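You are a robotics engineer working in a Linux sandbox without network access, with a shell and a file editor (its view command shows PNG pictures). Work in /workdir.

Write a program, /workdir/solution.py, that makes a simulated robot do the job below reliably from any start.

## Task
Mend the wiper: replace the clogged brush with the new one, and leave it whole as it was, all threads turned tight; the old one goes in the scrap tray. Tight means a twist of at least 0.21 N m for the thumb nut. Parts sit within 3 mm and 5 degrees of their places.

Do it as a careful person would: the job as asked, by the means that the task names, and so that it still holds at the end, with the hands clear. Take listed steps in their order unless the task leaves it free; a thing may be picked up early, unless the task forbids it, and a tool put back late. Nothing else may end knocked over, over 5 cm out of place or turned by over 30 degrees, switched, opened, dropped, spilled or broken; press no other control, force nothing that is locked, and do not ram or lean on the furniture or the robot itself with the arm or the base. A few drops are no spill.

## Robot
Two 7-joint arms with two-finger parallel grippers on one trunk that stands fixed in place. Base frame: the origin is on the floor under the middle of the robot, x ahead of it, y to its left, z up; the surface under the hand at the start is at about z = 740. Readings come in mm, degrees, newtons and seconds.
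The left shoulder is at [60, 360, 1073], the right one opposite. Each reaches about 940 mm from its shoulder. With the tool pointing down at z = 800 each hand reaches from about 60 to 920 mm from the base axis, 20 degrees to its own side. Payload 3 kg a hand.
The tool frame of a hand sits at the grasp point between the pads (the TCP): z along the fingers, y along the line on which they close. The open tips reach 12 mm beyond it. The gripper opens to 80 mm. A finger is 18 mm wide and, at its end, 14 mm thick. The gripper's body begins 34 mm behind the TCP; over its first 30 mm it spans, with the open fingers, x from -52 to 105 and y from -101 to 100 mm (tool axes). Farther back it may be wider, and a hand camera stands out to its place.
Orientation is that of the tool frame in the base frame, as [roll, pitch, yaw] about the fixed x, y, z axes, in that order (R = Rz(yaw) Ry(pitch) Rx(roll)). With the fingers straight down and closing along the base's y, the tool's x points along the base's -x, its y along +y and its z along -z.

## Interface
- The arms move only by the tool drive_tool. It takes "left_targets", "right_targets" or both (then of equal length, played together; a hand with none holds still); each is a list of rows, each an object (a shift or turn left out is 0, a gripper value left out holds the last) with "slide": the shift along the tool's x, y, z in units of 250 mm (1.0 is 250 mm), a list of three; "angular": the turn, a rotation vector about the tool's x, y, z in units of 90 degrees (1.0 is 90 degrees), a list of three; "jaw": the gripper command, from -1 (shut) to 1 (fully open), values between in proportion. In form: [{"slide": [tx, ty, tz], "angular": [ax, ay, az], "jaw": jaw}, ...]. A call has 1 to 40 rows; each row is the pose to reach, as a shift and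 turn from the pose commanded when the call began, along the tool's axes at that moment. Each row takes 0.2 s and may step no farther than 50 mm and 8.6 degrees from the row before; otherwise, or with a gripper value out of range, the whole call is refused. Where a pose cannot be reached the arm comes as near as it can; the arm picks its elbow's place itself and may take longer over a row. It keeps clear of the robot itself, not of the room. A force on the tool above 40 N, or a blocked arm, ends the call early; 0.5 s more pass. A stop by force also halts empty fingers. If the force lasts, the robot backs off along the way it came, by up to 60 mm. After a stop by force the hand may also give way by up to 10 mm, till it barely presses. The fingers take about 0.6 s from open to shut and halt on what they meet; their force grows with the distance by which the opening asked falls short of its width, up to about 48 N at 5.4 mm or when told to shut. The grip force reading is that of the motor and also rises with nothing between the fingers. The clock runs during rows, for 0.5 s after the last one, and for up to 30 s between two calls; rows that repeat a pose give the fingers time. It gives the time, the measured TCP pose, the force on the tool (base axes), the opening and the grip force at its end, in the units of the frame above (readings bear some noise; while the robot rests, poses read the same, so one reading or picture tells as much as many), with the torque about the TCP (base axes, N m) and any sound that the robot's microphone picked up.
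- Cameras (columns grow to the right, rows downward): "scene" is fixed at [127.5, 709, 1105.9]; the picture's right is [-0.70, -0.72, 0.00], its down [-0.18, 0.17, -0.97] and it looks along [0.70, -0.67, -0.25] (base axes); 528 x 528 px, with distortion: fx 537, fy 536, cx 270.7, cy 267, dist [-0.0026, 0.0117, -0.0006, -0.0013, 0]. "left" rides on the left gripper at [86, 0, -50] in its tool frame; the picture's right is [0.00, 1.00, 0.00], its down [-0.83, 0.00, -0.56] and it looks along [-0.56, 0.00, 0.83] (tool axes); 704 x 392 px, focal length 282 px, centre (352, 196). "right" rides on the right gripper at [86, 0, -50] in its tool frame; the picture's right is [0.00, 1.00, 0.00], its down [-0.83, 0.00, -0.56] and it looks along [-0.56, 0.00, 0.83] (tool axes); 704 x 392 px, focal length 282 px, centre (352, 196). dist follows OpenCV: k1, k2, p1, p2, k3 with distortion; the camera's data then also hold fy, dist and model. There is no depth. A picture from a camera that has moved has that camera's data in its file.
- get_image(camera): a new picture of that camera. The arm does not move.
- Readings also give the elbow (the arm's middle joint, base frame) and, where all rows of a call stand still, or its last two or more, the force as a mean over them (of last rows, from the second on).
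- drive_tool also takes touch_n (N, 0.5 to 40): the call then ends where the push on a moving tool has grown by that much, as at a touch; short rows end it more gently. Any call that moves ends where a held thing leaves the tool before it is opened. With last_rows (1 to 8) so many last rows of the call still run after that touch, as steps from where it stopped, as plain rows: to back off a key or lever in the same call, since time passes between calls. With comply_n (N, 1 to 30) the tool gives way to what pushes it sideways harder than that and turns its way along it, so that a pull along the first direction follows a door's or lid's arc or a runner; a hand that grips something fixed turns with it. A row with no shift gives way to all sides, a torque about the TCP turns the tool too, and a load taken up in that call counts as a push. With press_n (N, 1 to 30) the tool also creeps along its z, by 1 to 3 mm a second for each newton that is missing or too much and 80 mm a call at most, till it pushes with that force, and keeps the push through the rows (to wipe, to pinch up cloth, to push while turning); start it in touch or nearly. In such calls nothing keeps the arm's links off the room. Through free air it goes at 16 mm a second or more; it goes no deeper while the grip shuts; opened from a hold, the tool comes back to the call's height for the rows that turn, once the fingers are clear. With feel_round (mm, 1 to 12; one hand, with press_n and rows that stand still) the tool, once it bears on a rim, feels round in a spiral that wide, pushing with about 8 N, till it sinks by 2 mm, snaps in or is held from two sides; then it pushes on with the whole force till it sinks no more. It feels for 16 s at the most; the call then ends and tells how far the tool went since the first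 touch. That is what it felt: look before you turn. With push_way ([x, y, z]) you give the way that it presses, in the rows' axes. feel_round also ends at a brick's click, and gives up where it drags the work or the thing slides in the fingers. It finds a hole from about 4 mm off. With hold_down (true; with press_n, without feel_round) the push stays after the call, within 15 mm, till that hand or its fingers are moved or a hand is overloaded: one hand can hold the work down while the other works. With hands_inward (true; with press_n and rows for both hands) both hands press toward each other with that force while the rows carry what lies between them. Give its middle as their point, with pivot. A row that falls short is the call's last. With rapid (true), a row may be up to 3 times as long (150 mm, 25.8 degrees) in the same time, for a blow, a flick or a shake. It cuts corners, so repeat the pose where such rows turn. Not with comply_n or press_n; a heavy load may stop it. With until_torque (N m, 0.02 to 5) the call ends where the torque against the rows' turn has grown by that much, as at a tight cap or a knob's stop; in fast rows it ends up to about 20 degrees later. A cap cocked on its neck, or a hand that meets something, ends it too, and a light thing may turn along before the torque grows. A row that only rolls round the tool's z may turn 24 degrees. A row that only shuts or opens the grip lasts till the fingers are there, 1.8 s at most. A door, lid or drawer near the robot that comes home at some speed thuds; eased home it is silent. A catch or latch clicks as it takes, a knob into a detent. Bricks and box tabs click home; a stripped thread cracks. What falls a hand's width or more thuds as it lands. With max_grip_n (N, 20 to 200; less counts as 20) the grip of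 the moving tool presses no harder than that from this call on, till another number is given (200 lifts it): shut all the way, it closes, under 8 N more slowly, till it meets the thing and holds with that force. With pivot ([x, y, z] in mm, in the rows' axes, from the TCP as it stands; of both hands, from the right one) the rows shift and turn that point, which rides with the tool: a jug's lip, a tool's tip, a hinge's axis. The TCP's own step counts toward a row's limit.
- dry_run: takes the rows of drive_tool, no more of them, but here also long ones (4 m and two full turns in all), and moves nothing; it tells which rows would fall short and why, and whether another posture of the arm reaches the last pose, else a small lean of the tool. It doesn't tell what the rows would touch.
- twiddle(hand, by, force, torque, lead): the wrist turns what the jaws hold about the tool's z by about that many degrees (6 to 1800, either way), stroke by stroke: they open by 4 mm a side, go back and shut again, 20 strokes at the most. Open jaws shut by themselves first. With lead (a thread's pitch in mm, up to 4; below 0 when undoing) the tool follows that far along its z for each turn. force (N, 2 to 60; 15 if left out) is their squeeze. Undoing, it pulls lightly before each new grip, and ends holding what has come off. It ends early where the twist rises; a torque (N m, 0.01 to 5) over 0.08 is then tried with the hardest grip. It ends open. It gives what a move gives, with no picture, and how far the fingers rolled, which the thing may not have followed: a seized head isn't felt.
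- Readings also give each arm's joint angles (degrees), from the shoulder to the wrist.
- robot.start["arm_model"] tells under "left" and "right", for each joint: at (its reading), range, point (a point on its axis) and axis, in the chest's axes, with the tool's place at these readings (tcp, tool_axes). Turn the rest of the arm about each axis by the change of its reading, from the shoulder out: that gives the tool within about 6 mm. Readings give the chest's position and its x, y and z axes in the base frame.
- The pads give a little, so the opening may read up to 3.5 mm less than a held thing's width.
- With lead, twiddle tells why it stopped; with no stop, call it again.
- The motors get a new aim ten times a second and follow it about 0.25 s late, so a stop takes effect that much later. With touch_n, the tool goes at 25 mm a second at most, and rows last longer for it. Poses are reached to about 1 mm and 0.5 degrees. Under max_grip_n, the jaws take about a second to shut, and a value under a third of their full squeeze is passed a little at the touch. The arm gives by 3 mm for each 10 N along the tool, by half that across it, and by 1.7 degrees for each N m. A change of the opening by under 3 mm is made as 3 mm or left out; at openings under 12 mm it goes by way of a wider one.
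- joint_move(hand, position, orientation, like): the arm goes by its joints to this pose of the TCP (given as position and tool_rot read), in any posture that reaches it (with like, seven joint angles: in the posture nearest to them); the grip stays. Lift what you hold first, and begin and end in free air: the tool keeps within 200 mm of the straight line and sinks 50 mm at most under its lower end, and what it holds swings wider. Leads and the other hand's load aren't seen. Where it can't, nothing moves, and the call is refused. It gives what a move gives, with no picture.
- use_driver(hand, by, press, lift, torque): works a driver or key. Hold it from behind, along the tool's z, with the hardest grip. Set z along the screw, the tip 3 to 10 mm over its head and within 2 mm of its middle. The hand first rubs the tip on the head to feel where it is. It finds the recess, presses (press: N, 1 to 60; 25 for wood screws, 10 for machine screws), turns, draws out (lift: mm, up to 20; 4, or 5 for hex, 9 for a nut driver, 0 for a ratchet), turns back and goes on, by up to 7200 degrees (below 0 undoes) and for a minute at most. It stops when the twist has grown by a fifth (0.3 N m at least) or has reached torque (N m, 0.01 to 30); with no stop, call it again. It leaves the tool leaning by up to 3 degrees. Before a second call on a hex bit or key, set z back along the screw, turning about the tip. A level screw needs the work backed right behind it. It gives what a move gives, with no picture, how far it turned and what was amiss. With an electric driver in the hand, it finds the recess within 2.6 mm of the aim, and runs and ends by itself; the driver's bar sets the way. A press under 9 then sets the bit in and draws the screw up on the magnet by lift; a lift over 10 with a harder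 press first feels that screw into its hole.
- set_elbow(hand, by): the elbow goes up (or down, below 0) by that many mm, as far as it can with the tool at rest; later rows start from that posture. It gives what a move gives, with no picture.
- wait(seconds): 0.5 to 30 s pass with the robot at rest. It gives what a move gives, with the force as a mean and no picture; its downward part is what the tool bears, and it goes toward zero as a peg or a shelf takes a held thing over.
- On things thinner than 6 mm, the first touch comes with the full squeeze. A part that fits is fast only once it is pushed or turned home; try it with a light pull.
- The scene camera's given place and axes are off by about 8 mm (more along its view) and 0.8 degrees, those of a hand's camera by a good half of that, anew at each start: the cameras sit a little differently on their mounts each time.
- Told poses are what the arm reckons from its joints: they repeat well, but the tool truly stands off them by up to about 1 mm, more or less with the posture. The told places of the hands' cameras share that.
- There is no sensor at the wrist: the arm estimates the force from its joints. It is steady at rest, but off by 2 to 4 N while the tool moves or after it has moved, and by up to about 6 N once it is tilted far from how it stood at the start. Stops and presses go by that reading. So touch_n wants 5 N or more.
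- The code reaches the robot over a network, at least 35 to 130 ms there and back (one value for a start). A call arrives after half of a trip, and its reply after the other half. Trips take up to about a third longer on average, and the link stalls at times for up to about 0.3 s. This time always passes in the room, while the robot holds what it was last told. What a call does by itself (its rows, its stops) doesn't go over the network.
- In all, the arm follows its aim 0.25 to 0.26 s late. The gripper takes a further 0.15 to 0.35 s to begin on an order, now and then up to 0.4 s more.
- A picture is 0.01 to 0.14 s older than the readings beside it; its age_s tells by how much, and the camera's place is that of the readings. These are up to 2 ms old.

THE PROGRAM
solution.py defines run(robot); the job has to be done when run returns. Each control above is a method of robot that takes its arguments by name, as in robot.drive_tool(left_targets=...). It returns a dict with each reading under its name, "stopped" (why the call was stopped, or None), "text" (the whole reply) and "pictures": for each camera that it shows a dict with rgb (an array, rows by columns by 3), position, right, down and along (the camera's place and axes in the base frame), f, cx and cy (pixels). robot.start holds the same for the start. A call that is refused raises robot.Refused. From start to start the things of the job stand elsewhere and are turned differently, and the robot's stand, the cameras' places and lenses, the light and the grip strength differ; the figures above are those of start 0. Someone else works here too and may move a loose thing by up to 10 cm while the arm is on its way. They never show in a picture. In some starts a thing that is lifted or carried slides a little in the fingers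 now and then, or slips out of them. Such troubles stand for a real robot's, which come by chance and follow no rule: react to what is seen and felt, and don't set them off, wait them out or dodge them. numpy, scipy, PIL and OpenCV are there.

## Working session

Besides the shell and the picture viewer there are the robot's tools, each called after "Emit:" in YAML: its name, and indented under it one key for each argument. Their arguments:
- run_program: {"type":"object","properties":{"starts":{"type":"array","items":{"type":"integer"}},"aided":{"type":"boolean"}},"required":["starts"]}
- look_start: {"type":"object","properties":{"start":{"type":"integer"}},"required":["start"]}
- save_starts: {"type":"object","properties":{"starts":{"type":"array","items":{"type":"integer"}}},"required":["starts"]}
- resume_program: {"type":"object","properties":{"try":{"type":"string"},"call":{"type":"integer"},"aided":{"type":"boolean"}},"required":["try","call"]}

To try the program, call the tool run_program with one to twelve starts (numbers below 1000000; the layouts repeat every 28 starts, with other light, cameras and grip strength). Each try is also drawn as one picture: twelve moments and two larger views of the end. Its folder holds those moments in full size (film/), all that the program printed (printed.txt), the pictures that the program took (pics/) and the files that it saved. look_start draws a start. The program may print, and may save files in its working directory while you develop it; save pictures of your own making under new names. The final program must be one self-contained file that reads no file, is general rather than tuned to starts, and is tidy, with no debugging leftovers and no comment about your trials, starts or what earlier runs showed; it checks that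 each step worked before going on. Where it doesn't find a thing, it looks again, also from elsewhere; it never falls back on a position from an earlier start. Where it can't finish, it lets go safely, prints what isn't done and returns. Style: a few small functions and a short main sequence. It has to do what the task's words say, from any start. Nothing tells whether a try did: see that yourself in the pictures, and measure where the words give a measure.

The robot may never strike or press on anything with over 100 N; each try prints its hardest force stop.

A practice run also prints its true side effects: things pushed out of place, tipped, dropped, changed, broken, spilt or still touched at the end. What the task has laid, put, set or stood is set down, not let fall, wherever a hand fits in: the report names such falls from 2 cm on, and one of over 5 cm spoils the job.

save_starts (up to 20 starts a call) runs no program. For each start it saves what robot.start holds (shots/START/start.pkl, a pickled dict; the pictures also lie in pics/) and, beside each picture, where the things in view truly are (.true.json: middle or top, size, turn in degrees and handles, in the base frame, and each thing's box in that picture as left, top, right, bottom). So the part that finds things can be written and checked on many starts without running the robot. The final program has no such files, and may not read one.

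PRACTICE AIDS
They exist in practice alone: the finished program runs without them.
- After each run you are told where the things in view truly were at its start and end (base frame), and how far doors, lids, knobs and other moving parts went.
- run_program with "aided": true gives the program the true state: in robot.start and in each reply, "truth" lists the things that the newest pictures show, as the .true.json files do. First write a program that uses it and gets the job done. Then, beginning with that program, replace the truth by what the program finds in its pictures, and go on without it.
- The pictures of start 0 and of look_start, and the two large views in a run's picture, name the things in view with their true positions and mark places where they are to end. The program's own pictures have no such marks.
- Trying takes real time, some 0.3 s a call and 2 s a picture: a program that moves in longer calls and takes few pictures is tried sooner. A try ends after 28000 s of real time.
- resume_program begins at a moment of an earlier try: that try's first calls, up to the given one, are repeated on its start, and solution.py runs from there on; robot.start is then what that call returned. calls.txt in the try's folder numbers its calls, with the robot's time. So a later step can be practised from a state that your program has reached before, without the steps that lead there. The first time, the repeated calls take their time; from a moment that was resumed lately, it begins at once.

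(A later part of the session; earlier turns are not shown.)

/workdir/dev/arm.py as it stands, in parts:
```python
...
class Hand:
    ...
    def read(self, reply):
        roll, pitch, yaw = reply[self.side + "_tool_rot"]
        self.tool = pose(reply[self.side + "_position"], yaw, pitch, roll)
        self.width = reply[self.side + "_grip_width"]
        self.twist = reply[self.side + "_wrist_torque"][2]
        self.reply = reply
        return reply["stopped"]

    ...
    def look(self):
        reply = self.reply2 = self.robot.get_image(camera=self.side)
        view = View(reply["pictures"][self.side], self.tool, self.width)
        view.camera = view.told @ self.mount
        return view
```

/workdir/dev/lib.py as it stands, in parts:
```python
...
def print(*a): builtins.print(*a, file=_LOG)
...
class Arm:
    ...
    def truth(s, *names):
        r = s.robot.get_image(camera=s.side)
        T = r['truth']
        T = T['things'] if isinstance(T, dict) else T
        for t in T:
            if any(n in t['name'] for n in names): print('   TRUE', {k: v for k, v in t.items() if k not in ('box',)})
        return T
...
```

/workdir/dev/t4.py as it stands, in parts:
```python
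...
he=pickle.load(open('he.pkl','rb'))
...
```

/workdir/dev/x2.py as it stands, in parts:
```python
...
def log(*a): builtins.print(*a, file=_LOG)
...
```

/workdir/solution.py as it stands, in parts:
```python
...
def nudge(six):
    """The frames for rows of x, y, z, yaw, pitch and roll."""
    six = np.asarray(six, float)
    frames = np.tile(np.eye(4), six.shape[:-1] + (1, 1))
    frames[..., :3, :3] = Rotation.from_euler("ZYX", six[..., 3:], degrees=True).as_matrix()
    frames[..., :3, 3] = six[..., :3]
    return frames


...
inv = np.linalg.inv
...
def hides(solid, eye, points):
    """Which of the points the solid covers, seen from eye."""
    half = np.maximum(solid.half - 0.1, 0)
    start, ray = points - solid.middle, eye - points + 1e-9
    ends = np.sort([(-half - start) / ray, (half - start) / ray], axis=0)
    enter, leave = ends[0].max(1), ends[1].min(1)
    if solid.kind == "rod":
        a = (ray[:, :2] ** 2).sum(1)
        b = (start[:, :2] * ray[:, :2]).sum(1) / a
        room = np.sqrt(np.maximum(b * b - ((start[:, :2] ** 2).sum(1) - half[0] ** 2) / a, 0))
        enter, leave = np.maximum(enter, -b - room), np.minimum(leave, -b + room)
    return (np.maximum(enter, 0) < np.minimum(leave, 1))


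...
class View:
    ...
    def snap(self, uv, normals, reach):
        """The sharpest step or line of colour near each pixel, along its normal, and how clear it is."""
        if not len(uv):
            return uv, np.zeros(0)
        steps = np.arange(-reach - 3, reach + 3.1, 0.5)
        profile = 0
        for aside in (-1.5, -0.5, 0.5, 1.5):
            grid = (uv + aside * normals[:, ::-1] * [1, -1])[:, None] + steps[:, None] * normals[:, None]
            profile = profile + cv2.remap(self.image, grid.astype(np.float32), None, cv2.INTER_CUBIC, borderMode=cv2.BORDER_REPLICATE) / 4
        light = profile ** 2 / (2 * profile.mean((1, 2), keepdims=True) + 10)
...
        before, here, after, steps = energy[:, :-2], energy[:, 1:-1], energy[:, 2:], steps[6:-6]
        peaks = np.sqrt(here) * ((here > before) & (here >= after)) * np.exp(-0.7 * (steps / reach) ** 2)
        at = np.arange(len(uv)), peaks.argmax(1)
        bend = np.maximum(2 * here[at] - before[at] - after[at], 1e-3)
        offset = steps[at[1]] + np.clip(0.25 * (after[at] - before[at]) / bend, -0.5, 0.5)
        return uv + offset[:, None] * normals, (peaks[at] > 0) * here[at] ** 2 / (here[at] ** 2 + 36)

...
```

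Emit:
resume_program:
  try: "013_start1"
  call: 160
  aided: true

```text
start 1: the program ran to its end; ended at 273 s after 158 calls; force stops 0; side effects: none; picture: runs/014_start1/film.png
truly, at the start (base frame, mm): orange flap bar middle [766.0, 50.0, 794.0], turned -90.0 degrees; spacer bar middle [745.0, 50.0, 804.0], turned -90.0 degrees; brush middle [832.0, 363.0, 750.0], turned -100.0 degrees; spacer sleeve middle [745.0, 14.0, 832.0], turned -90.0 degrees; finger guard middle [742.0, 50.0, 855.0], turned -90.0 degrees; thumb nut middle [745.0, 86.0, 855.0], turned -90.0 degrees; thumb nut middle [745.0, 14.0, 855.0], turned -90.0 degrees; clogged brush middle [729.0, 50.0, 816.0], turned -90.0 degrees; scrap top [795.0, -250.0, 744.0], turned -90.0 degrees; scrap tray middle [795.0, -250.0, 755.0], turned -90.0 degrees; parts tray middle [650.0, 320.0, 746.0], turned -90.0 degrees; wiper block middle [745.0, 50.0, 802.0], turned -90.0 degrees; spares tray middle [833.0, 363.0, 747.0], turned -103.0 degrees
truly, at the end (base frame, mm): orange flap bar middle [767.0, 50.0, 794.0], turned -90.0 degrees; spacer bar middle [745.0, 50.0, 804.0], turned -90.0 degrees; brush middle [832.0, 363.0, 750.0], turned -100.0 degrees; spacer sleeve middle [745.0, 14.0, 832.0], turned -90.0 degrees; finger guard middle [742.0, 50.0, 855.0], turned -90.0 degrees; thumb nut middle [745.0, 86.0, 855.0], turned -108.0 degrees; thumb nut middle [745.0, 14.0, 855.0], turned -90.0 degrees; clogged brush middle [730.0, 50.0, 816.0], turned -90.0 degrees; scrap top [795.0, -250.0, 744.0], turned -90.0 degrees; wiper block middle [745.0, 50.0, 802.0], turned -90.0 degrees; parts tray middle [650.0, 320.0, 746.0], turned -90.0 degrees; leaflet middle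 [1029.0, -59.0, 873.0], turned -97.0 degrees; scrap tray middle [795.0, -250.0, 755.0], turned -90.0 degrees; spares tray middle [833.0, 363.0, 747.0], turned -103.0 degrees
```

```bash
cd /workdir; cut -c1-260 runs/014_start1/log.txt
```

```text
[0, 0, -10] [744.7  85.6 890.1] [-0.44  0.13 -0.52] [-0.52  0.12 -0.52] [-0.2  0.2 -0.3] [-0.52  0.12 -0.32] [-0.2  0.2 -0.3]
[0.5, 0, 0] [744.5  85.8 889.8] [-0.33 -0.07 -0.12] [-0.33 -0.07 -0.12] [0. 0. 0.] [-0.32 -0.08 -0.12] [0. 0. 0.]
[0, 0.5, 0] [745.1  86.7 889.7] [-0.31 -0.18  0.19] [-0.31 -0.18  0.19] [ 0.  -0.1  0.1] [-0.3  -0.28  0.19] [ 0.  -0.1  0.1]
[0, 0, 0] [745.1  86.6 889.8] [-0.29 -0.18  0.09] [-0.3  -0.18  0.09] [0. 0. 0.] [-0.3  -0.18  0.09] [0. 0. 0.]
[-0.5, 0, 0] [745.1  86.6 889.8] [-0.3  -0.18  0.09] [-0.3  -0.18  0.09] [0. 0. 0.] [-0.3  -0.18  0.09] [0. 0. 0.]
[0, 0, -3] [745.   86.6 886.8] [-0.29 -0.07  0.01] [-0.28 -0.07  0.02] [0.1 0.  0. ] [-0.28 -0.07  0.02] [0.1 0.  0. ]
[0, 0, 0] [745.1  86.6 886.8] [-0.37 -0.07  0.02] [-0.38 -0.07  0.02] [0. 0. 0.] [-0.38 -0.07  0.02] [0. 0. 0.]
0.35 ['time_s: 168.6', 'fingers rolled: 1.0', 'strokes: 2', 'stopped: the twist at the wrist rose to the torque asked for'] (855.0, -111.0, [745.0, 50.0], -90.0)
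0.4 ['time_s: 186.5', 'fingers rolled: 1.0', 'strokes: 2', 'stopped: the twist at the wrist rose to the torque asked for'] (855.0, -113.0, [745.0, 50.0], -90.0)
0.5 ['time_s: 204.3', 'fingers rolled: 21.0', 'strokes: 2', 'stopped: the twist at the wrist rose to the torque asked for'] (855.0, -120.0, [745.0, 50.0], -90.0)
0.6 ['time_s: 215.5', 'fingers rolled: 40.0', 'strokes: 1'] (855.0, -121.0, [745.0, 50.0], -90.0)
0.8 ['time_s: 225.3', 'fingers rolled: 40.0', 'strokes: 1'] (855.0, -122.0, [745.0, 50.0], -90.0)
grip 19.90000000000002 -0.18 26.8
ccw 19.3 -0.37 26.8 
ccw 19.3 -0.42 27.0 
ccw 19.4 -0.25 27.0 
ccw 19.4 -0.3 27.2 (855.0, -121.0, [745.0, 50.0], -90.0)
ccw 19.6 -0.35 27.2 
ccw 19.6 -0.37 27.2 
ccw 19.5 -0.29 27.2 
ccw 19.7 -0.35 27.2 (855.0, -120.0, [745.0, 50.0], -90.0)
ccw 19.5 -0.38 27.2 
ccw 19.8 -0.29 27.2 
ccw 19.7 -0.25 27.2 
ccw 19.6 -0.29 27.2 (855.0, -119.0, [745.0, 50.0], -90.0)
ccw 19.7 -0.35 27.2 
ccw 19.8 -0.26 27.2 
ccw 19.6 -0.18 27.2 
ccw 20.1 -0.17 27.2 (855.0, -118.0, [745.0, 50.0], -90.0)
ccw 19.9 -0.21 27.2 
ccw 19.9 -0.06 27.2 
ccw 19.8 -0.05 27.0 
ccw 19.8 -0.14 27.0 (855.0, -118.0, [745.0, 50.0], -90.0)
ccw 19.9 -0.11 26.8 
ccw 19.9 0.05 26.8 
ccw 20.0 -0.07 26.8 
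ccw 20.2 0.02 26.8 (855.0, -118.0, [745.0, 50.0], -90.0)
ccw 20.1 -0.19 26.8 
ccw 20.0 -0.11 26.6 
ccw 19.8 -0.18 26.6 
ccw 19.6 -0.36 26.6 (855.0, -117.0, [745.0, 50.0], -90.0)
ccw 19.4 -0.38 26.6 
ccw 19.6 -0.38 26.6 
ccw 19.6 -0.38 26.6 
ccw 19.5 -0.46 26.6 (855.0, -115.0, [745.0, 50.0], -90.0)
ccw 19.6 -0.41 26.6 
ccw 19.7 -0.32 26.6 
ccw 19.4 -0.38 26.6 
ccw 19.7 -0.28 26.6 (855.0, -112.0, [745.0, 50.0], -90.0)
ccw 19.5 -0.31 26.8 
ccw 19.9 -0.25 26.8 
ccw 19.7 -0.28 26.8 
ccw 19.7 -0.35 26.8 (855.0, -108.0, [745.0, 50.0], -90.0)
```

```bash
cd /workdir/dev && cat > vis.py <<'E'
"""Replaces the wiper's clogged brush, guided by the two hand cameras.

Every thing is a small model of boxes and rods whose edges are laid on the pictures.
Lengths are in mm and angles in degrees; places are 4 x 4 frames.
"""
import itertools
from collections import namedtuple

import cv2
import numpy as np
from numpy.linalg import inv, norm
from scipy.ndimage import gaussian_filter1d
from scipy.spatial import cKDTree
from scipy.spatial.transform import Rotation


# ---------------------------------------------------------------- frames and solids

def nudge(six):
    """The frames for rows of x, y, z, yaw, pitch and roll."""
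    six = np.asarray(six, float)
    frames = np.tile(np.eye(4), six.shape[:-1] + (1, 1))
    frames[..., :3, :3] = Rotation.from_euler("ZYX", six[..., 3:], degrees=True).as_matrix()
    frames[..., :3, 3] = six[..., :3]
    return frames


def pose(x=0, y=0, z=0, yaw=0, pitch=0, roll=0):
    return nudge([x, y, z, yaw, pitch, roll])


def carry(frames, points):
    return points @ frames[..., :3, :3].swapaxes(-1, -2) + frames[..., None, :3, 3]


def heading(frame):
    return np.degrees(np.arctan2(-frame[0, 1], frame[1, 1]))


def grid(ranges, steps):
    axes = [np.arange(-int(r / s), int(r / s) + 1) * s for r, s in zip(ranges, steps)]
    return np.stack(np.meshgrid(*axes), -1).reshape(-1, len(axes))


Solid = namedtuple("Solid", "round middle half drawn")


def box(x, y, z, drawn=True):
    """A box between pairs of bounds; a single number makes it flat along that axis."""
    bounds = np.array([np.broadcast_to(pair, 2) for pair in (x, y, z)], float)
    return Solid(False, bounds.mean(1), np.ptp(bounds, axis=1) / 2, drawn)


def rod(radius, z, y=0):
    return box((-radius, radius), (y - radius, y + radius), z)._replace(round=True)


def moved(solids, by):
    return [solid._replace(middle=solid.middle + by) for solid in solids]


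def outline(solid, eye, gap):
    """Points on a solid's edges, their directions, and how many of their two faces look toward eye."""
    half, eye, rows, lines = solid.half, eye - solid.middle, [], []
    signs = [(1, -1) if extent else (1,) for extent in half]
    if solid.round:
        angle = np.linspace(0, 2 * np.pi, int(3 * np.pi * half[0] / gap), endpoint=False)
        out = np.c_[np.cos(angle), np.sin(angle), 0 * angle]
        for level in signs[2]:
            faces = 1 * (out @ eye > half[0]) + (level * eye[2] > half[2])
            rows.append(np.c_[(out + [0, 0, level]) * half, np.cross([0, 0, 1], out), faces])
        aside = np.arccos(half[0] / max(norm(eye[:2]), half[0]))
        for angle in np.arctan2(eye[1], eye[0]) + np.array([aside, -aside]):
            lines.append((half * [np.cos(angle), np.sin(angle), 0], 2, 1))
    else:
        for axis in range(3):
            for corner in itertools.product(*signs[:axis], (0,), *signs[axis + 1:]):
                lines.append((half * corner, axis, np.sum(eye * corner > half)))
    for middle, axis, faces in lines:
        count = int(2 * half[axis] / gap)
        way = np.tile(np.eye(3)[axis], (count, 1))
        along = (np.arange(count) + 0.5 - count / 2) * gap
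        rows.append(np.c_[middle + way * along[:, None], way, [faces] * count])
    rows = np.vstack(rows)
    return rows[:, :3] + solid.middle, rows[:, 3:6], rows[:, 6] if half.all() else np.ones(len(rows))


def hides(solid, eye, points):
    """Which of the points the solid covers, seen from eye."""
    half = np.maximum(solid.half - 0.1, 0)
    start, ray = points - solid.middle, eye - points + 1e-9
    ends = np.sort([(-half - start) / ray, (half - start) / ray], axis=0)
    enter, leave = ends[0].max(1), ends[1].min(1)
    if solid.round:
        flat = (ray[:, :2] ** 2).sum(1)
        nearest = -(start[:, :2] * ray[:, :2]).sum(1) / flat
        chord = np.sqrt(np.maximum(nearest ** 2 - ((start[:, :2] ** 2).sum(1) - half[0] ** 2) / flat, 0))
        enter, leave = np.maximum(enter, nearest - chord), np.minimum(leave, nearest + chord)
    return np.maximum(enter, 0) < np.minimum(leave, 1)


# ---------------------------------------------------------------- shapes
# The wiper's frame is under its middle, with x to its back. A part's frame is on its underside,
# on the axis of its bore or midway between its two holes.

STUD, TIP = 36, 124
BODY = [box((-58.9, 58.9), (-84.4, 84.4), 13.6), box((-21.2, 21.2), (-59.4, 59.4), 49.5),
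        box(-22.5, (-35, 35), (23.1, 41.1)), box((-21, 21), (-59, 59), (0, 49), drawn=False),
        box((-11.9, 11.9), (-59.8, 59.8), (50, 58)), box((12, 55.3), (-13, 13), 54.5),
        box((-11.9, 11.9), (-59.8, 59.8), (58, 70)), rod(3.8, (50, 122), STUD), rod(3.8, (50, 122), -STUD)]
BRUSH = [box((-11.9, 11.9), (-59.8, 59.8), (0, 12)), rod(4.5, 12, STUD), rod(4.5, 12, -STUD),
         box((-45, -12), (-27, 27), (0, 12.5), drawn=False)]
SLEEVE = [rod(11.9, (0.5, 19.5)), rod(4.4, 19)]
GUARD = [box((-34, 27.9), (-60, 60), (0, 4.5)), box((-34, -29.5), (-19.8, 19.8), (4.5, 25.5)),
         rod(4.5, 4.5, STUD), rod(4.5, 4.5, -STUD)]
NUT = [rod(13.6, (6.1, 15.9)), rod(7.4, (0.3, 6.1)), rod(5.3, 15.9), rod(4.2, 14.9)]
PARTS_TRAY = [box((-73.5, 73.5), (-133.5, 133.5), 12)]
SCRAP_TRAY = [box((-63.5, 63.5), (-98.5, 98.5), 30)]
CAMERA = pose(86.2, 0, -50.45, yaw=90, roll=-34.2)


def fingers(width):
    """Boxes round the two fingers, in the tool's frame."""
    return [box((-10, 10), side * (width / 2 + np.array(y)), z) for side in (1, -1)
            for y, z in (((1, 17), (-13, 13)), ((4, 32), (-30, -2)), ((12, 70), (-60, -15)))]


def pad_edges(width):
    """The clean edges of the two black pads, in the tool's frame."""
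    return [box(x, side * (width / 2 + np.array(y)), z) for side in (1, -1)
            for x, y, z in ((9, (1, 9), 9.94), (-9, (1, 9), -7.42), (9, 9.44, (-6, 9)))]


# ---------------------------------------------------------------- seeing

class View:
    """A hand camera's picture. Pixels and directions in it are complex numbers."""

    def __init__(self, picture, width, mount):
        self.image = np.asarray(picture["rgb"], np.float32)
        self.focal, self.centre = picture["f"], complex(picture["cx"], picture["cy"])
        self.told = pose(*picture["position"])
        axes = np.transpose([picture[name] for name in ("right", "down", "along")])
        self.told[:3, :3] = Rotation.from_matrix(axes).as_matrix()
        self.camera, self.tool, self.width = self.told @ mount, self.told @ inv(CAMERA), width
        soft = cv2.GaussianBlur(self.image, (0, 0), 1.0)
        self.tint = soft / np.median(soft, axis=(0, 1))
        shade = np.log(soft + 30)
        slope = cv2.Sobel(shade, -1, 1, 0) + 1j * cv2.Sobel(shade, -1, 0, 1)
        twice = (slope ** 2).sum(2)
        field = cv2.GaussianBlur(np.dstack([twice.real, twice.imag, (abs(slope) ** 2).sum(2)]), (0, 0), 1.0)
        self.grain = (field[..., 0] + 1j * field[..., 1]) / (field[..., 2] + 0.08)

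    def pixels(self, places, points):
        seen = carry(inv(self.camera) @ places, points)
        return (seen[..., 0] + 1j * seen[..., 1]) / np.maximum(seen[..., 2], 1) * self.focal + self.centre

    def project(self, places, points, ways):
        """The pixels of edge points, and the edges' normals there in pixels per mm."""
        at = self.pixels(places, points)
        return at, 1j * (self.pixels(places, points + ways) - at) + 1e-9

    def read(self, layer, at):
        """A layer's values at these pixels, and which of them lie in the picture."""
        row, column = np.rint(at.imag).astype(int), np.rint(at.real).astype(int)
        rows, columns = np.clip(row, 3, layer.shape[0] - 4), np.clip(column, 3, layer.shape[1] - 4)
        return layer[rows, columns], (rows == row) & (columns == column)

    def edges(self, solids, place, covers):
        """The points and directions of those edges of a thing that show, each well apart from the next."""
        eye = (inv(place) @ self.camera)[:3, 3]
        gap = np.clip(norm(eye - solids[0].middle) / 70, 1.5, 4)
        points, ways, faces = map(np.concatenate, zip(*[outline(s, eye, gap) for s in solids if s.drawn]))
        at, normals = self.project(place, points, ways)
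        keep = self.read(self.grain, at)[1] & (abs(normals) * gap > 1) & (faces > 0)
        for others, other_place in [(solids, place), *covers]:
            into = inv(other_place) @ place
            for solid in others:
                keep[keep] = ~hides(solid, carry(into, eye), carry(into, points[keep]))
        points, ways, faces, at, normals = (a[keep] for a in (points, ways, faces, at, normals / abs(normals)))
        a, b = cKDTree(np.c_[at.real, at.imag]).query_pairs(4.5, output_type="ndarray").T
        twins = (abs((normals[a] / normals[b]).real) > 0.9) & (abs(((at[a] - at[b]) / normals[a]).real) > 0.6)
        doubtful = np.r_[a[twins & (faces[a] >= faces[b])], b[twins & (faces[b] >= faces[a])]]
        return np.delete(points, doubtful, 0), np.delete(ways, doubtful, 0)

    def match(self, places, points, ways):
        """For each place, how well these edges lie on edges of the picture (0 to 1)."""
        every, scores = 1 + len(points) // 200, []
        for some in np.array_split(places, 1 + len(places) // 2000):
            at, normals = self.project(some, points[::every], ways[::every])
            grain, inside = self.read(self.grain, at)
            scores.append(((grain * normals.conj() / normals).real * inside).sum(1) / (at.shape[1] + 5))
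        return np.concatenate(scores)

    def snap(self, at, normals, reach):
        """The sharpest step or line of colour near each pixel, along its normal, and how clear it is."""
        if not len(at):
            return at, np.zeros(0)
        steps, profile = np.arange(-reach - 3, reach + 3.1, 0.5), 0
        for aside in (-1.5j, -0.5j, 0.5j, 1.5j):
            taps = (at[:, None] + (steps + aside) * normals[:, None]).astype(np.complex64)
            profile += cv2.remap(self.image, np.dstack([taps.real, taps.imag]), None, cv2.INTER_CUBIC,
                                 borderMode=cv2.BORDER_REPLICATE) / 4
        light = profile ** 2 / (2 * profile.mean((1, 2), keepdims=True) + 10)
        slope, curve = (gaussian_filter1d(light, 1.6, axis=1, order=k, truncate=6)[:, 5:-5] for k in (1, 2))
        energy = 2 * np.sqrt((slope ** 2 + 2.8 * curve ** 2).sum(2))
        before, here, after, steps = energy[:, :-2], energy[:, 1:-1], energy[:, 2:], steps[6:-6]
        peaks = np.sqrt(here) * ((here > before) & (here >= after)) * np.exp(-0.7 * (steps / reach) ** 2)
        best = np.arange(len(at)), peaks.argmax(1)
        bend = np.maximum(2 * here[best] - before[best] - after[best], 1e-3)
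        offset = steps[best[1]] + np.clip(0.25 * (after[best] - before[best]) / bend, -0.5, 0.5)
        return at + offset * normals, (peaks[best] > 0) * here[best] ** 2 / (here[best] ** 2 + 36)


def fit(sights, start, slack, reaches=(4, 3, 2, 2)):
    """The parameters x that lay edges best on pictures; sights(x) lists view, solids, place and covers."""
    x, pull = np.array(start, float), 1 / np.square(slack)

    def misses(x):
        return np.concatenate([clear * ((view.pixels(place, points) - found) / normals).real
                               for (view, _, place, _), (points, normals, found, clear) in zip(sights(x), seen)])

    for reach in reaches:
        seen = []
        for view, solids, place, covers in sights(x):
            points, ways = view.edges(solids, place, covers)
            at, normals = view.project(place, points, ways)
            seen.append((points, normals / abs(normals), *view.snap(at, normals / abs(normals), reach)))
        base, change = misses(x), np.zeros(len(x))
        slopes = np.array([misses(x + step) - base for step in np.eye(len(x)) / 100]) * 100
        for _ in range(8):
            trusted = slopes / (1 + ((base + change @ slopes) * 3.5 / reach) ** 2)
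            change = np.linalg.solve(trusted @ slopes.T + np.diag(pull), pull * (start - x) - trusted @ base)
        x += change
    return x


def settle(view, solids, place, about, ranges, slack, covers):
    """Seeks a thing near place by shifts and turns in the frame about; gives its place and how well it fits."""
    rest = inv(about) @ place
    step = norm(carry(place, solids[0].middle) - view.camera[:3, 3]) / 130
    trials = grid(ranges, [step] * 3 + [1.5 * step] * 3)
    start = trials[view.match(about @ nudge(trials) @ rest, *view.edges(solids, place, covers)).argmax()]
    place = about @ nudge(fit(lambda x: [(view, solids, about @ nudge(x) @ rest, covers)], start, slack)) @ rest
    return place, view.match(place[None], *view.edges(solids, place, covers))[0]
E
cat > ds.py <<'E'
import pickle, glob, numpy as np, cv2
from vis import *
np.set_printoptions(suppress=True, precision=2, linewidth=170)
STARTS=[0,1,2,3,6,8,12,19,20,23]
HE=pickle.load(open('/workdir/dev/he.pkl','rb'))
def load(f,mount=np.eye(4)):
    d=pickle.load(open(f,'rb'))
    v=View(d['pic'],d['width'],d.get('mount',mount)); v.truth=d.get('truth') or []; v.side=d.get('side'); v.name=f; v.rgb=d['pic']['rgb']; v.d=d
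    if isinstance(v.truth,dict): v.truth=v.truth['things']
    v.fing=[(fingers(v.width),v.tool)]
    return v
def shot(s,side):
    import json
    d=pickle.load(open('/workdir/shots/%d/start.pkl'%s,'rb'))
    v=View(d['pictures'][side],80,np.eye(4)); v.rgb=d['pictures'][side]['rgb']; v.name='%d/%s'%(s,side); v.side=side
    T=json.load(open('/workdir/shots/%d/pics/000_%s.true.json'%(s,side))); v.truth=T['things'] if isinstance(T,dict) else T
    v.fing=[(fingers(v.width),v.tool)]
    return v
def loadc(f,s):
    v=load(f)
    if (s,v.side) not in HE: return None
    v.camera=v.told@nudge(HE[s,v.side]);return v
def files(s,pat='*',run='009'): return sorted(glob.glob('/workdir/runs/%s_start%d/p*_%s.pkl'%(run,s,pat)))
def true(v,name,near=None):
    c=[t for t in v.truth if t['name']==name]
    if near is not None: c.sort(key=lambda t:np.linalg.norm(np.array(t['centre'][:2])-near[:2]))
    return c[0] if c else None
def draw(v,items,sc=3,crop=None):
    im=cv2.resize(v.rgb[:,:,::-1],None,fx=sc,fy=sc,interpolation=cv2.INTER_CUBIC)
    allp=[]
    for k,(solids,place,*cov) in enumerate(items):
        p,n=v.edges(solids,place,cov[0] if cov else ())
        uv=v.pixels(place,p); uv=np.c_[uv.real,uv.imag]; allp.append(uv)
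        for u in uv: cv2.circle(im,tuple(np.round(((u+.5)*sc-.5)*16).astype(int)),16,[(0,0,255),(0,255,0),(255,0,0),(255,0,255)][k%4],-1,cv2.LINE_AA,4)
    if crop is None:
        a=np.vstack(allp+[np.zeros((0,2))])
        crop=(*np.maximum(a.min(0)-12,0),*(a.max(0)+12)) if len(a) else (0,0,704,392)
    a,b,c,d=(np.array(crop)*sc).astype(int)
    im=np.ascontiguousarray(im[b:d,a:c][::-1,::-1])
    cv2.putText(im,'/'.join(v.name.split('/')[-2:]),(5,14),0,0.45,(0,255,255),1)
    return im
def mont(ims,cols,out='/tmp/a.png'):
    H=max(i.shape[0] for i in ims);W=max(i.shape[1] for i in ims)
    ims=[cv2.copyMakeBorder(i,0,H-i.shape[0],0,W-i.shape[1],0) for i in ims]
    while len(ims)%cols: ims.append(np.zeros_like(ims[0]))
    cv2.imwrite(out,np.vstack([np.hstack(ims[i:i+cols]) for i in range(0,len(ims),cols)]))
def tpose(t):
    n=t['name'];P=pose(*t['centre'],t['yaw']+90)
    return P@pose(*{'wiper block':(0,0,-62),'brush':(15.5,0,-6),'clogged brush':(15.5,0,-6),'finger guard':(3,0,-13),'thumb nut':(0,0,-8),'spacer sleeve':(0,0,-10),'parts tray':(0,0,-6),'scrap tray':(0,0,-15)}[n])
SOL={'brush':BRUSH,'clogged brush':BRUSH,'finger guard':GUARD,'thumb nut':NUT,'spacer sleeve':SLEEVE}
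SEAT={'brush':70,'clogged brush':70,'finger guard':102.2,'thumb nut':106.8,'spacer sleeve':82.1}
def scene(v):
    W=tpose(true(v,'wiper block'));sol=list(BODY);held=None
    for t in v.truth:
        if t['name'] not in SOL: continue
        P=tpose(t);q=(inv(W)@P)[:3,3]
        isheld=v.width<60 and np.linalg.norm(np.array(t['centre'])-v.tool[:3,3])<(35 if 'guard' in t['name'] or 'brush' in t['name'] else 14) and any(k in v.name for k in('grip','held','hover','_in','pick','tight')) and t['name'].split()[-1] in v.name.replace('old','brush').replace('new','brush')
        if isheld: held=t
        elif abs(q[0])<3 and abs(q[1])<40 and abs(q[2]-SEAT[t['name']])<2.5:
            sol+=moved(SOL[t['name']],[0,36*np.round(q[1]/36),SEAT[t['name']]])
    return W,sol,held
def six(P): return np.r_[P[:3,3],Rotation.from_matrix(P[:3,:3]).as_euler('ZYX',degrees=True)]
E
cat > t7.py <<'E'
from ds import *
import time
# fingertips alone: how near is the mount?
for s in STARTS:
  for side in ('left','right'):
    if (s,side) not in HE: continue
    v=shot(s,side);t0=time.time()
    P,sc=settle(v,pad_edges(80),v.tool,v.told,[12,12,16,0,0,0],[5,5,8,.5,.5,.5],[])
    M=inv(v.told)@v.tool@inv(P)@v.told
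    Mt=nudge(HE[s,side]);q=inv(Mt)@inv(CAMERA);q2=inv(M)@inv(CAMERA)
    print(s,side,six(M),HE[s,side],(q2-q)[:3,3],'%.2f %.1fs'%(sc,time.time()-t0))
mont([draw(shot(s,side),[],1) for s in (0,6,19) for side in ('left','right')],2)
E
export OMP_NUM_THREADS=1 OPENBLAS_NUM_THREADS=1; python t7.py
```

```text
0 left [ 4.14  2.58  8.71 -0.16  0.03 -0.  ] [ 3.46  1.84  8.98 -0.09  0.41 -0.56] [-0.2   0.04 -0.09] 0.62 0.1s
0 right [-0.03  4.89 -6.28 -0.04 -0.04  0.03] [ 1.36  3.28 -3.95  0.32 -0.55  0.02] [ 0.3  -1.62  2.32] 0.69 0.1s
1 left [-0.72 -2.2  -8.54  0.63  0.25  0.02] [-0.9  -2.84 -7.22 -0.39 -0.18  0.08] [-0.1  -0.76  1.37] 0.62 0.1s
1 right [-3.21 -3.44 -3.16 -0.41 -0.28  0.02] [-2.24 -4.71 -1.57 -0.01 -0.68 -0.05] [ 0.01 -1.12  1.55] 0.57 0.1s
2 left [-6.21  1.29 -4.84  0.52  0.2  -0.01] [-6.28  0.21 -4.53 -0.   -0.15 -0.69] [-0.27 -0.02 -0.15] 0.68 0.1s
2 right [ -2.6    6.07 -10.54  -0.05  -0.     0.02] [-2.32  4.03 -8.42  0.06 -0.13 -0.29] [-0.01 -1.5   1.92] 0.67 0.1s
3 left [ 0.44  4.13 -2.09  0.23  0.11  0.04] [ 1.04  2.67 -0.21  0.16 -0.15 -0.09] [ 0.22 -1.26  1.78] 0.62 0.1s
3 right [-1.98  2.18  0.02 -0.32 -0.08  0.03] [ 1.19  0.59 -4.11  0.36 -0.04 -0.05] [ 2.73 -1.47 -4.18] 0.60 0.1s
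6 left [ 2.84 -2.44 -0.19 -0.73 -0.27 -0.05] [ 2.82 -3.    1.17  0.09  0.33  0.04] [ 0.27 -0.75  1.47] 0.65 0.1s
8 left [-0.16 -5.84 -0.17 -0.64 -0.25 -0.03] [ 0.6  -6.93  1.52  0.66  0.04 -0.37] [ 0.09 -0.57  1.4 ] 0.70 0.1s
8 right [-2.09  2.77 -6.48  0.16 -0.05  0.11] [-2.26  1.28 -3.93  0.11 -0.    0.16] [-0.06 -1.56  2.59] 0.69 0.1s
12 left [ 2.91 -0.3  -5.21 -0.24 -0.07  0.04] [ 1.86 -0.89 -5.19 -0.35  0.37 -0.32] [-0.22  0.01 -0.23] 0.67 0.1s
12 right [-4.84  6.06 -6.91 -0.12 -0.09  0.06] [-3.94  8.7  -5.71  0.1  -0.35  0.35] [0.32 2.17 1.4 ] 0.57 0.1s
19 left [-0.26 -1.16  3.24 -0.1  -0.02  0.07] [ 0.4  -3.67  7.94  0.34 -0.13 -0.  ] [ 0.15 -2.41  4.64] 0.61 0.1s
20 right [-0.76  6.05 -3.02  0.04  0.05 -0.02] [-0.82  5.36 -2.81  0.15  0.1  -0.53] [-0.05  0.14 -0.12] 0.66 0.1s
23 left [-0.48 -0.47 -2.39 -0.46 -0.08 -0.05] [-0.02 -0.55 -1.7   0.75  0.34  0.2 ] [ 0.21 -0.46  0.88] 0.70 0.1s
23 right [-4.52  2.28 -4.48 -0.22 -0.11  0.05] [-4.74  0.69 -2.71  0.07  0.16 -0.36] [ 0.02 -0.89  1.45] 0.69 0.1s
```

View /tmp/a.png

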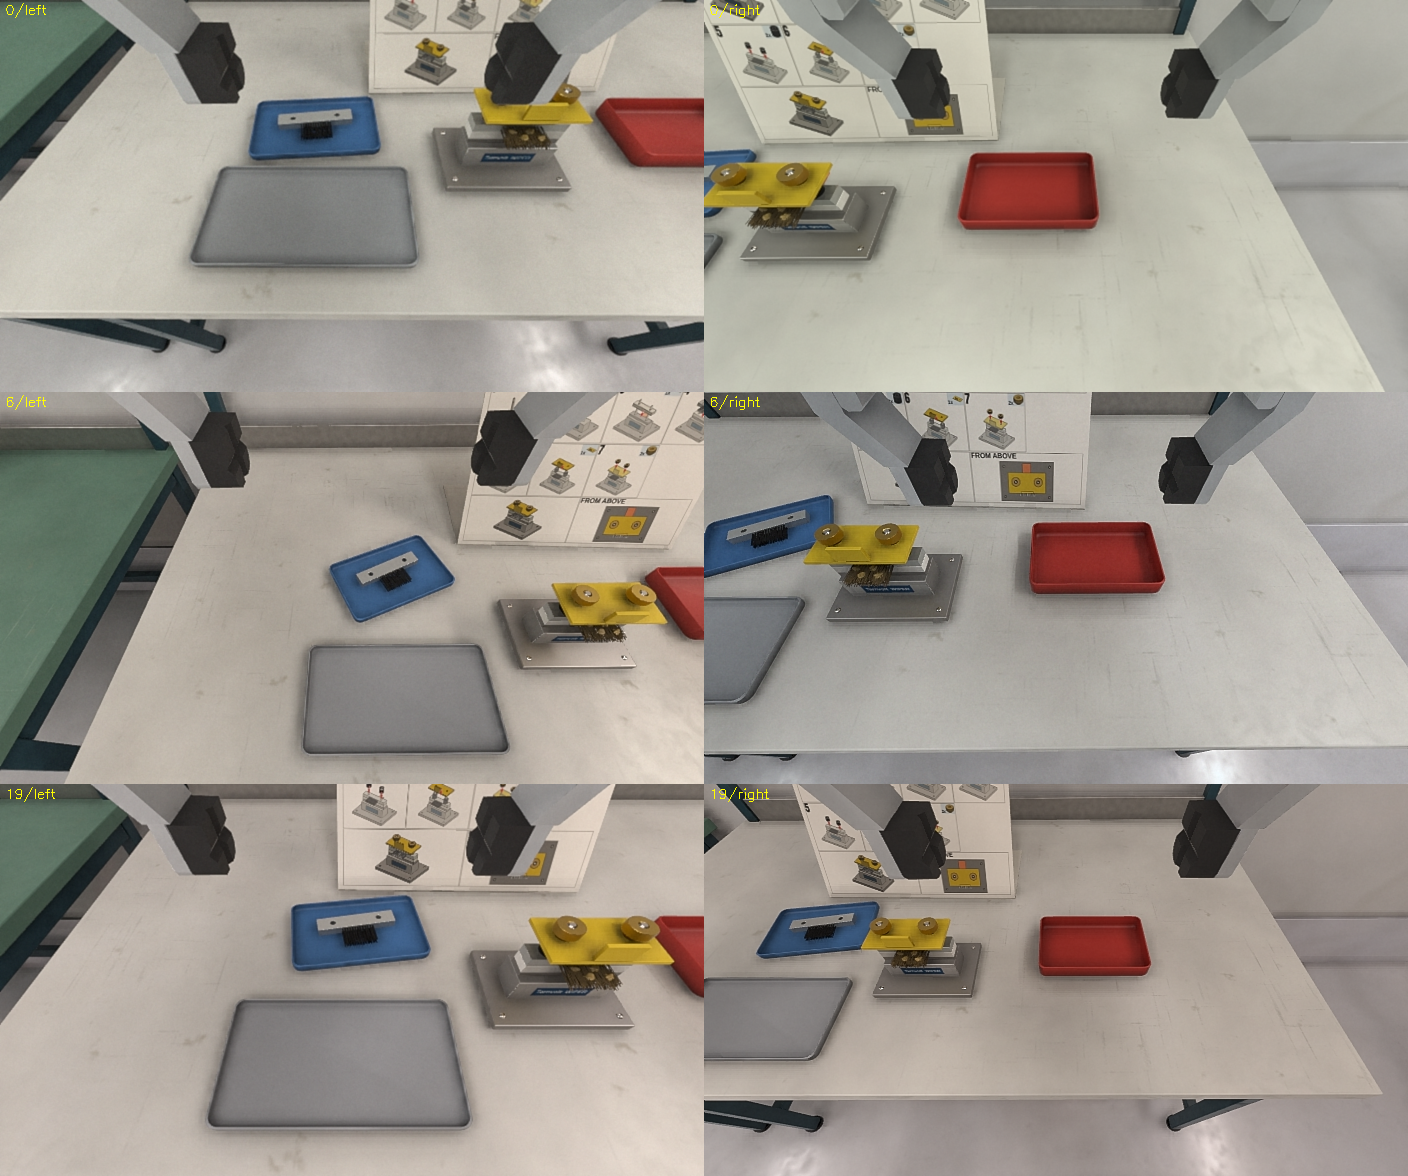

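```bash
cd /workdir/dev && cat > t8.py <<'E'
from ds import *
ims=[]
for s,side in [(0,'left'),(0,'right'),(1,'left'),(2,'left'),(2,'right'),(8,'right'),(19,'left'),(12,'left')]:
    v=shot(s,side);v.camera=v.told@nudge(HE[s,side])
    ims.append(draw(v,[(pad_edges(80),v.tool)],4,(175,270,255,385)));ims.append(draw(v,[(pad_edges(80),v.tool)],4,(450,270,530,385)))
mont(ims,6)
E
python t8.py
```

```text
(no output)
```

View /tmp/a.png

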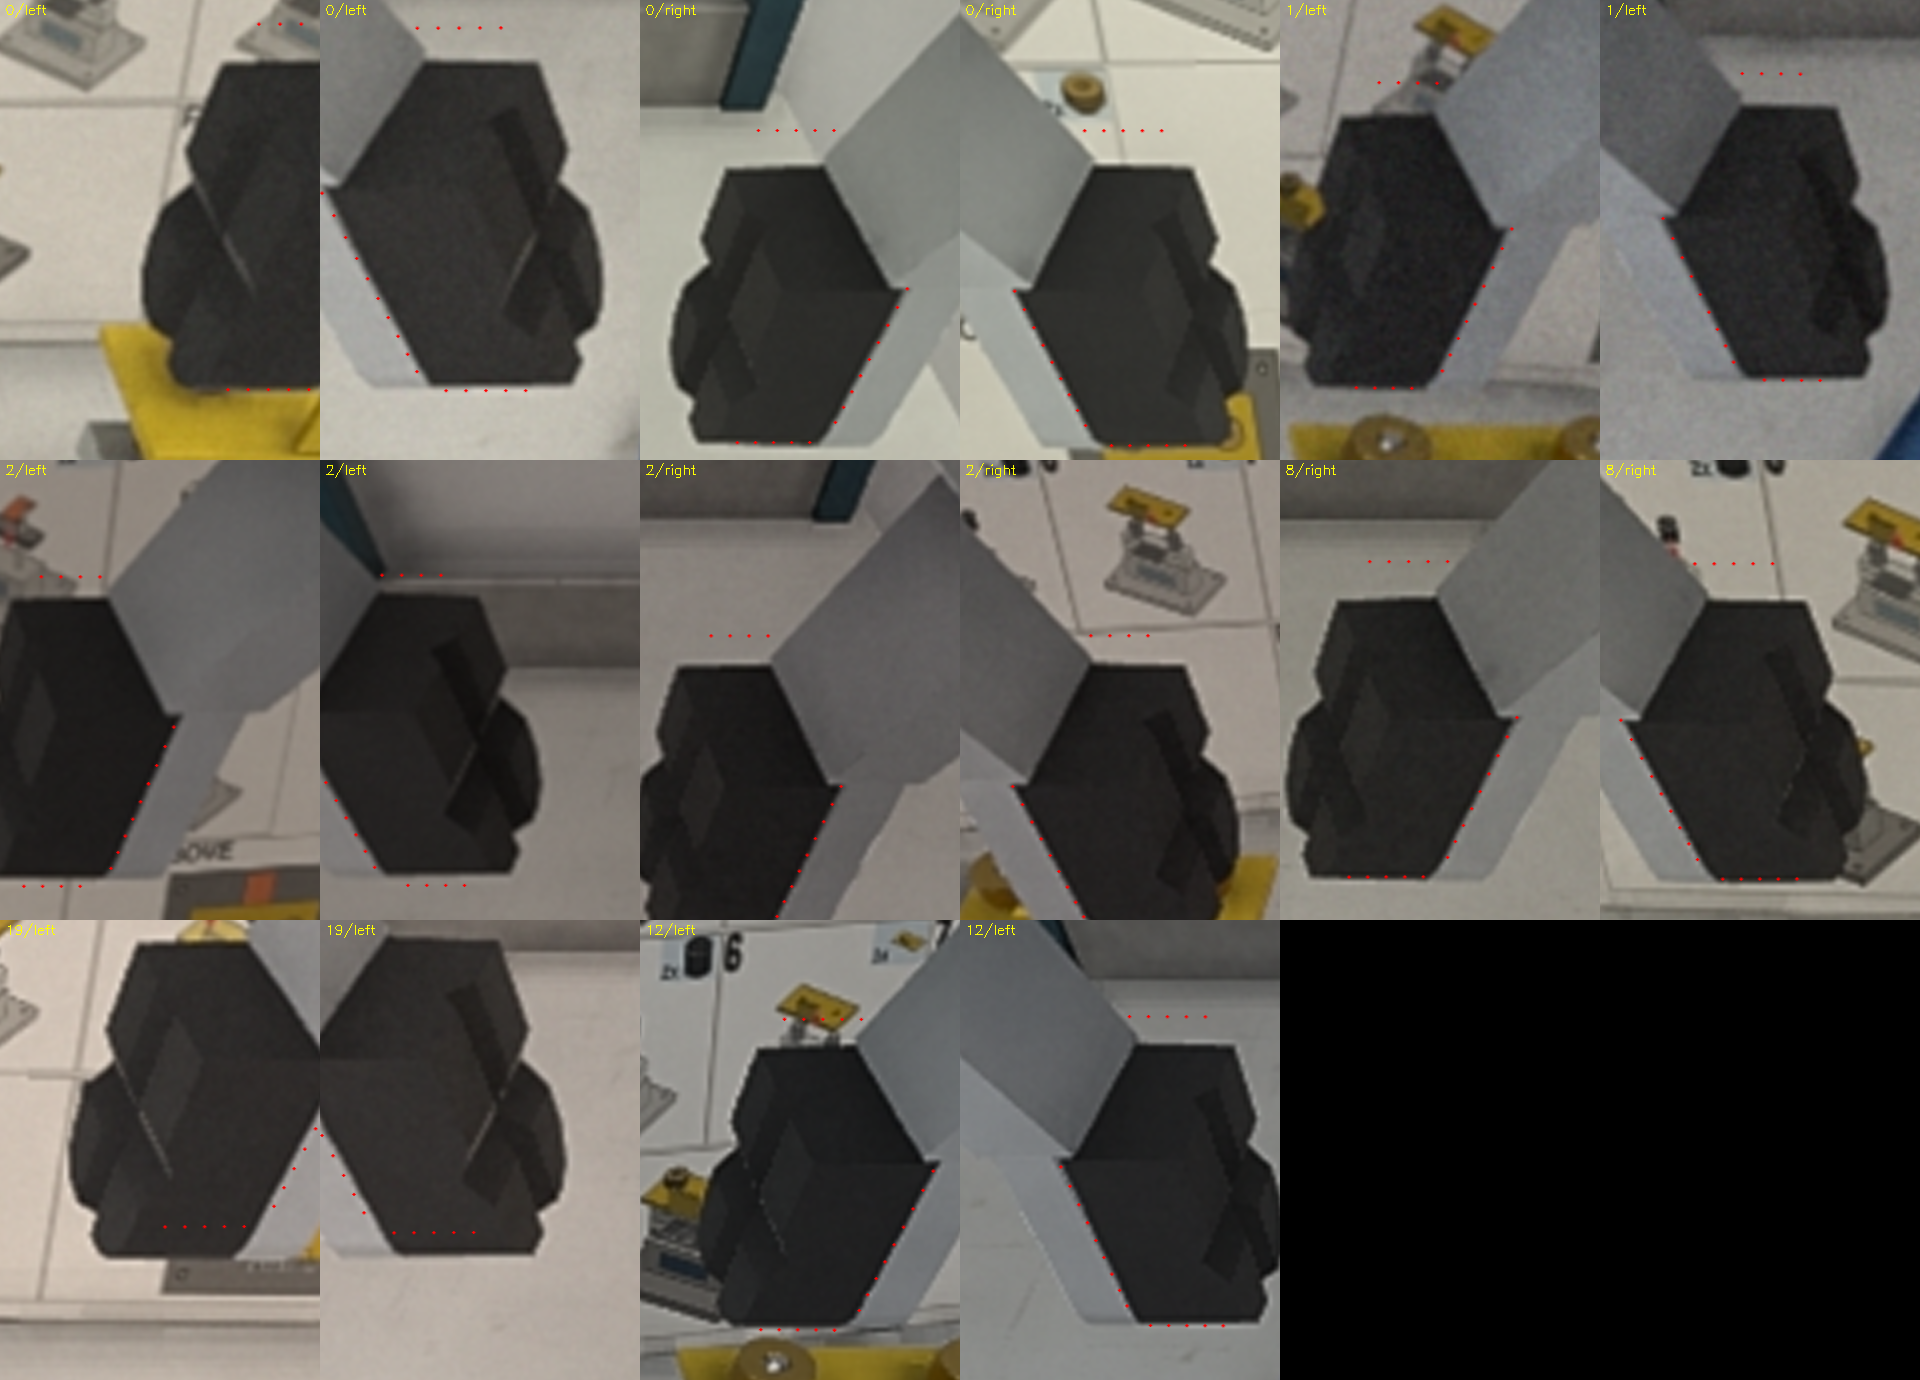

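```bash
cd /workdir/dev && export OMP_NUM_THREADS=1 OPENBLAS_NUM_THREADS=1 && cat > t9.py <<'E'
from ds import *
import time
def pads(d): return [box(x, side * (40 + np.array(y)), z) for side in (1, -1) for x, y, z in ((9, (1, 9), d[0]), (-9, (1, 9), d[1]), (9, d[2], (-5, 9)))]
d=np.array([9.9,-4.8,9.4])
rng=np.random.default_rng(0)
ses=[]
for s in STARTS:
    fs=files(s,'cal')
    for i in range(0,len(fs),5):
        vs=[load(f) for f in fs[i:i+5]];W,sol,_=scene(vs[0]);ses.append((s,vs,W,sol))
def calib(vs,W,sol,mount,reaches,usepads=True):
    def sights(x):
        for v in vs: v.camera=v.told@mount@nudge(x[4:])
        return [(v,sol,W@pose(*x[:4]),v.fing) for v in vs]+[(v,pads(d),v.tool,[]) for v in vs if usepads]
    x=fit(sights,np.zeros(10),[10,10,10,5,5,5,5,1,1,1],reaches);sights(x)
    return W@pose(*x[:4]),mount@nudge(x[4:])
out={}
for it in range(2):
  R=[]
  for s,vs,W,sol in ses:
    v=vs[0];v.camera=v.told;t0=time.time()
    P,sc=settle(v,pads(d),v.tool,v.told,[14,14,20,0,0,0],[5,5,8,.01,.01,.01],[])
    M0=inv(v.told)@v.tool@inv(P)@v.told
    W0,_=settle(load(v.name,M0),sol,W@pose(*rng.normal(0,3,2)),W,[12,12,0,4,0,0],[5,5,3,3,.01,.01],v.fing)
    W1,M=calib(vs,W0,sol,M0,(8,6,4,3,2,2))
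    W2,M2=calib(vs,W1,sol,M,(3,2,2,2,2),False)
    r=[]
    for v in vs:
        for j,so in enumerate(pads(d)):
            p,w=v.edges([so],v.tool,[]);at,n=v.project(v.tool,p,w);n/=abs(n);f,c=v.snap(at,n,5)
            step=np.array([[0,0,1],[0,0,1],[0,1 if j<3 else -1,0]][j%3]);r.append(np.median(((f-at)/n).real/((v.pixels(v.tool,p+step)-at)/n).real))
    r=np.median(np.reshape(r,(-1,3)),0);R.append(r)
    for v in vs: v.camera=v.told@M
    out[s,v.side]=six(M)
    if it: print(s,v.side,'%.2f'%sc,six(M0)[:3]-six(M)[:3],six(inv(W)@W1)[:4],six(inv(W1)@W2)[:4],six(M),r,np.array([v.match(W1[None],*v.edges(sol,W1,v.fing))[0] for v in vs]).min().round(2))
  d=d+np.median(R,0);print(d)
pickle.dump(out,open('he.pkl','wb'))
E
time python t9.py
```

```text
[9.99  nan 9.45]
numpy/_core/fromnumeric.py:3860: RuntimeWarning: Mean of empty slice.
  return _methods._mean(a, axis=axis, dtype=dtype,
numpy/_core/_methods.py:144: RuntimeWarning: invalid value encountered in scalar divide
  ret = ret.dtype.type(ret / rcount)
Traceback (most recent call last):
  File "/workdir/dev/t9.py", line 22, in <module>
    P,sc=settle(v,pads(d),v.tool,v.told,[14,14,20,0,0,0],[5,5,8,.01,.01,.01],[])
         ~~~~~~^^^^^^^^^^^^^^^^^^^^^^^^^^^^^^^^^^^^^^^^^^^^^^^^^^^^^^^^^^^^^^^^^
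  File "/workdir/dev/vis.py", line 243, in settle
    start = trials[view.match(about @ nudge(trials) @ rest, *view.edges(solids, place, covers)).argmax()]
                                                             ~~~~~~~~~~^^^^^^^^^^^^^^^^^^^^^^^
  File "/workdir/dev/vis.py", line 173, in edges
    points, ways, faces = map(np.concatenate, zip(*[outline(s, eye, gap) for s in solids if s.drawn]))
                                                    ~~~~~~~^^^^^^^^^^^^^
  File "/workdir/dev/vis.py", line 80, in outline
    count = int(2 * half[axis] / gap)
ValueError: cannot convert float NaN to integer

real	0m28.884s
user	0m27.393s
sys	0m1.187s
```

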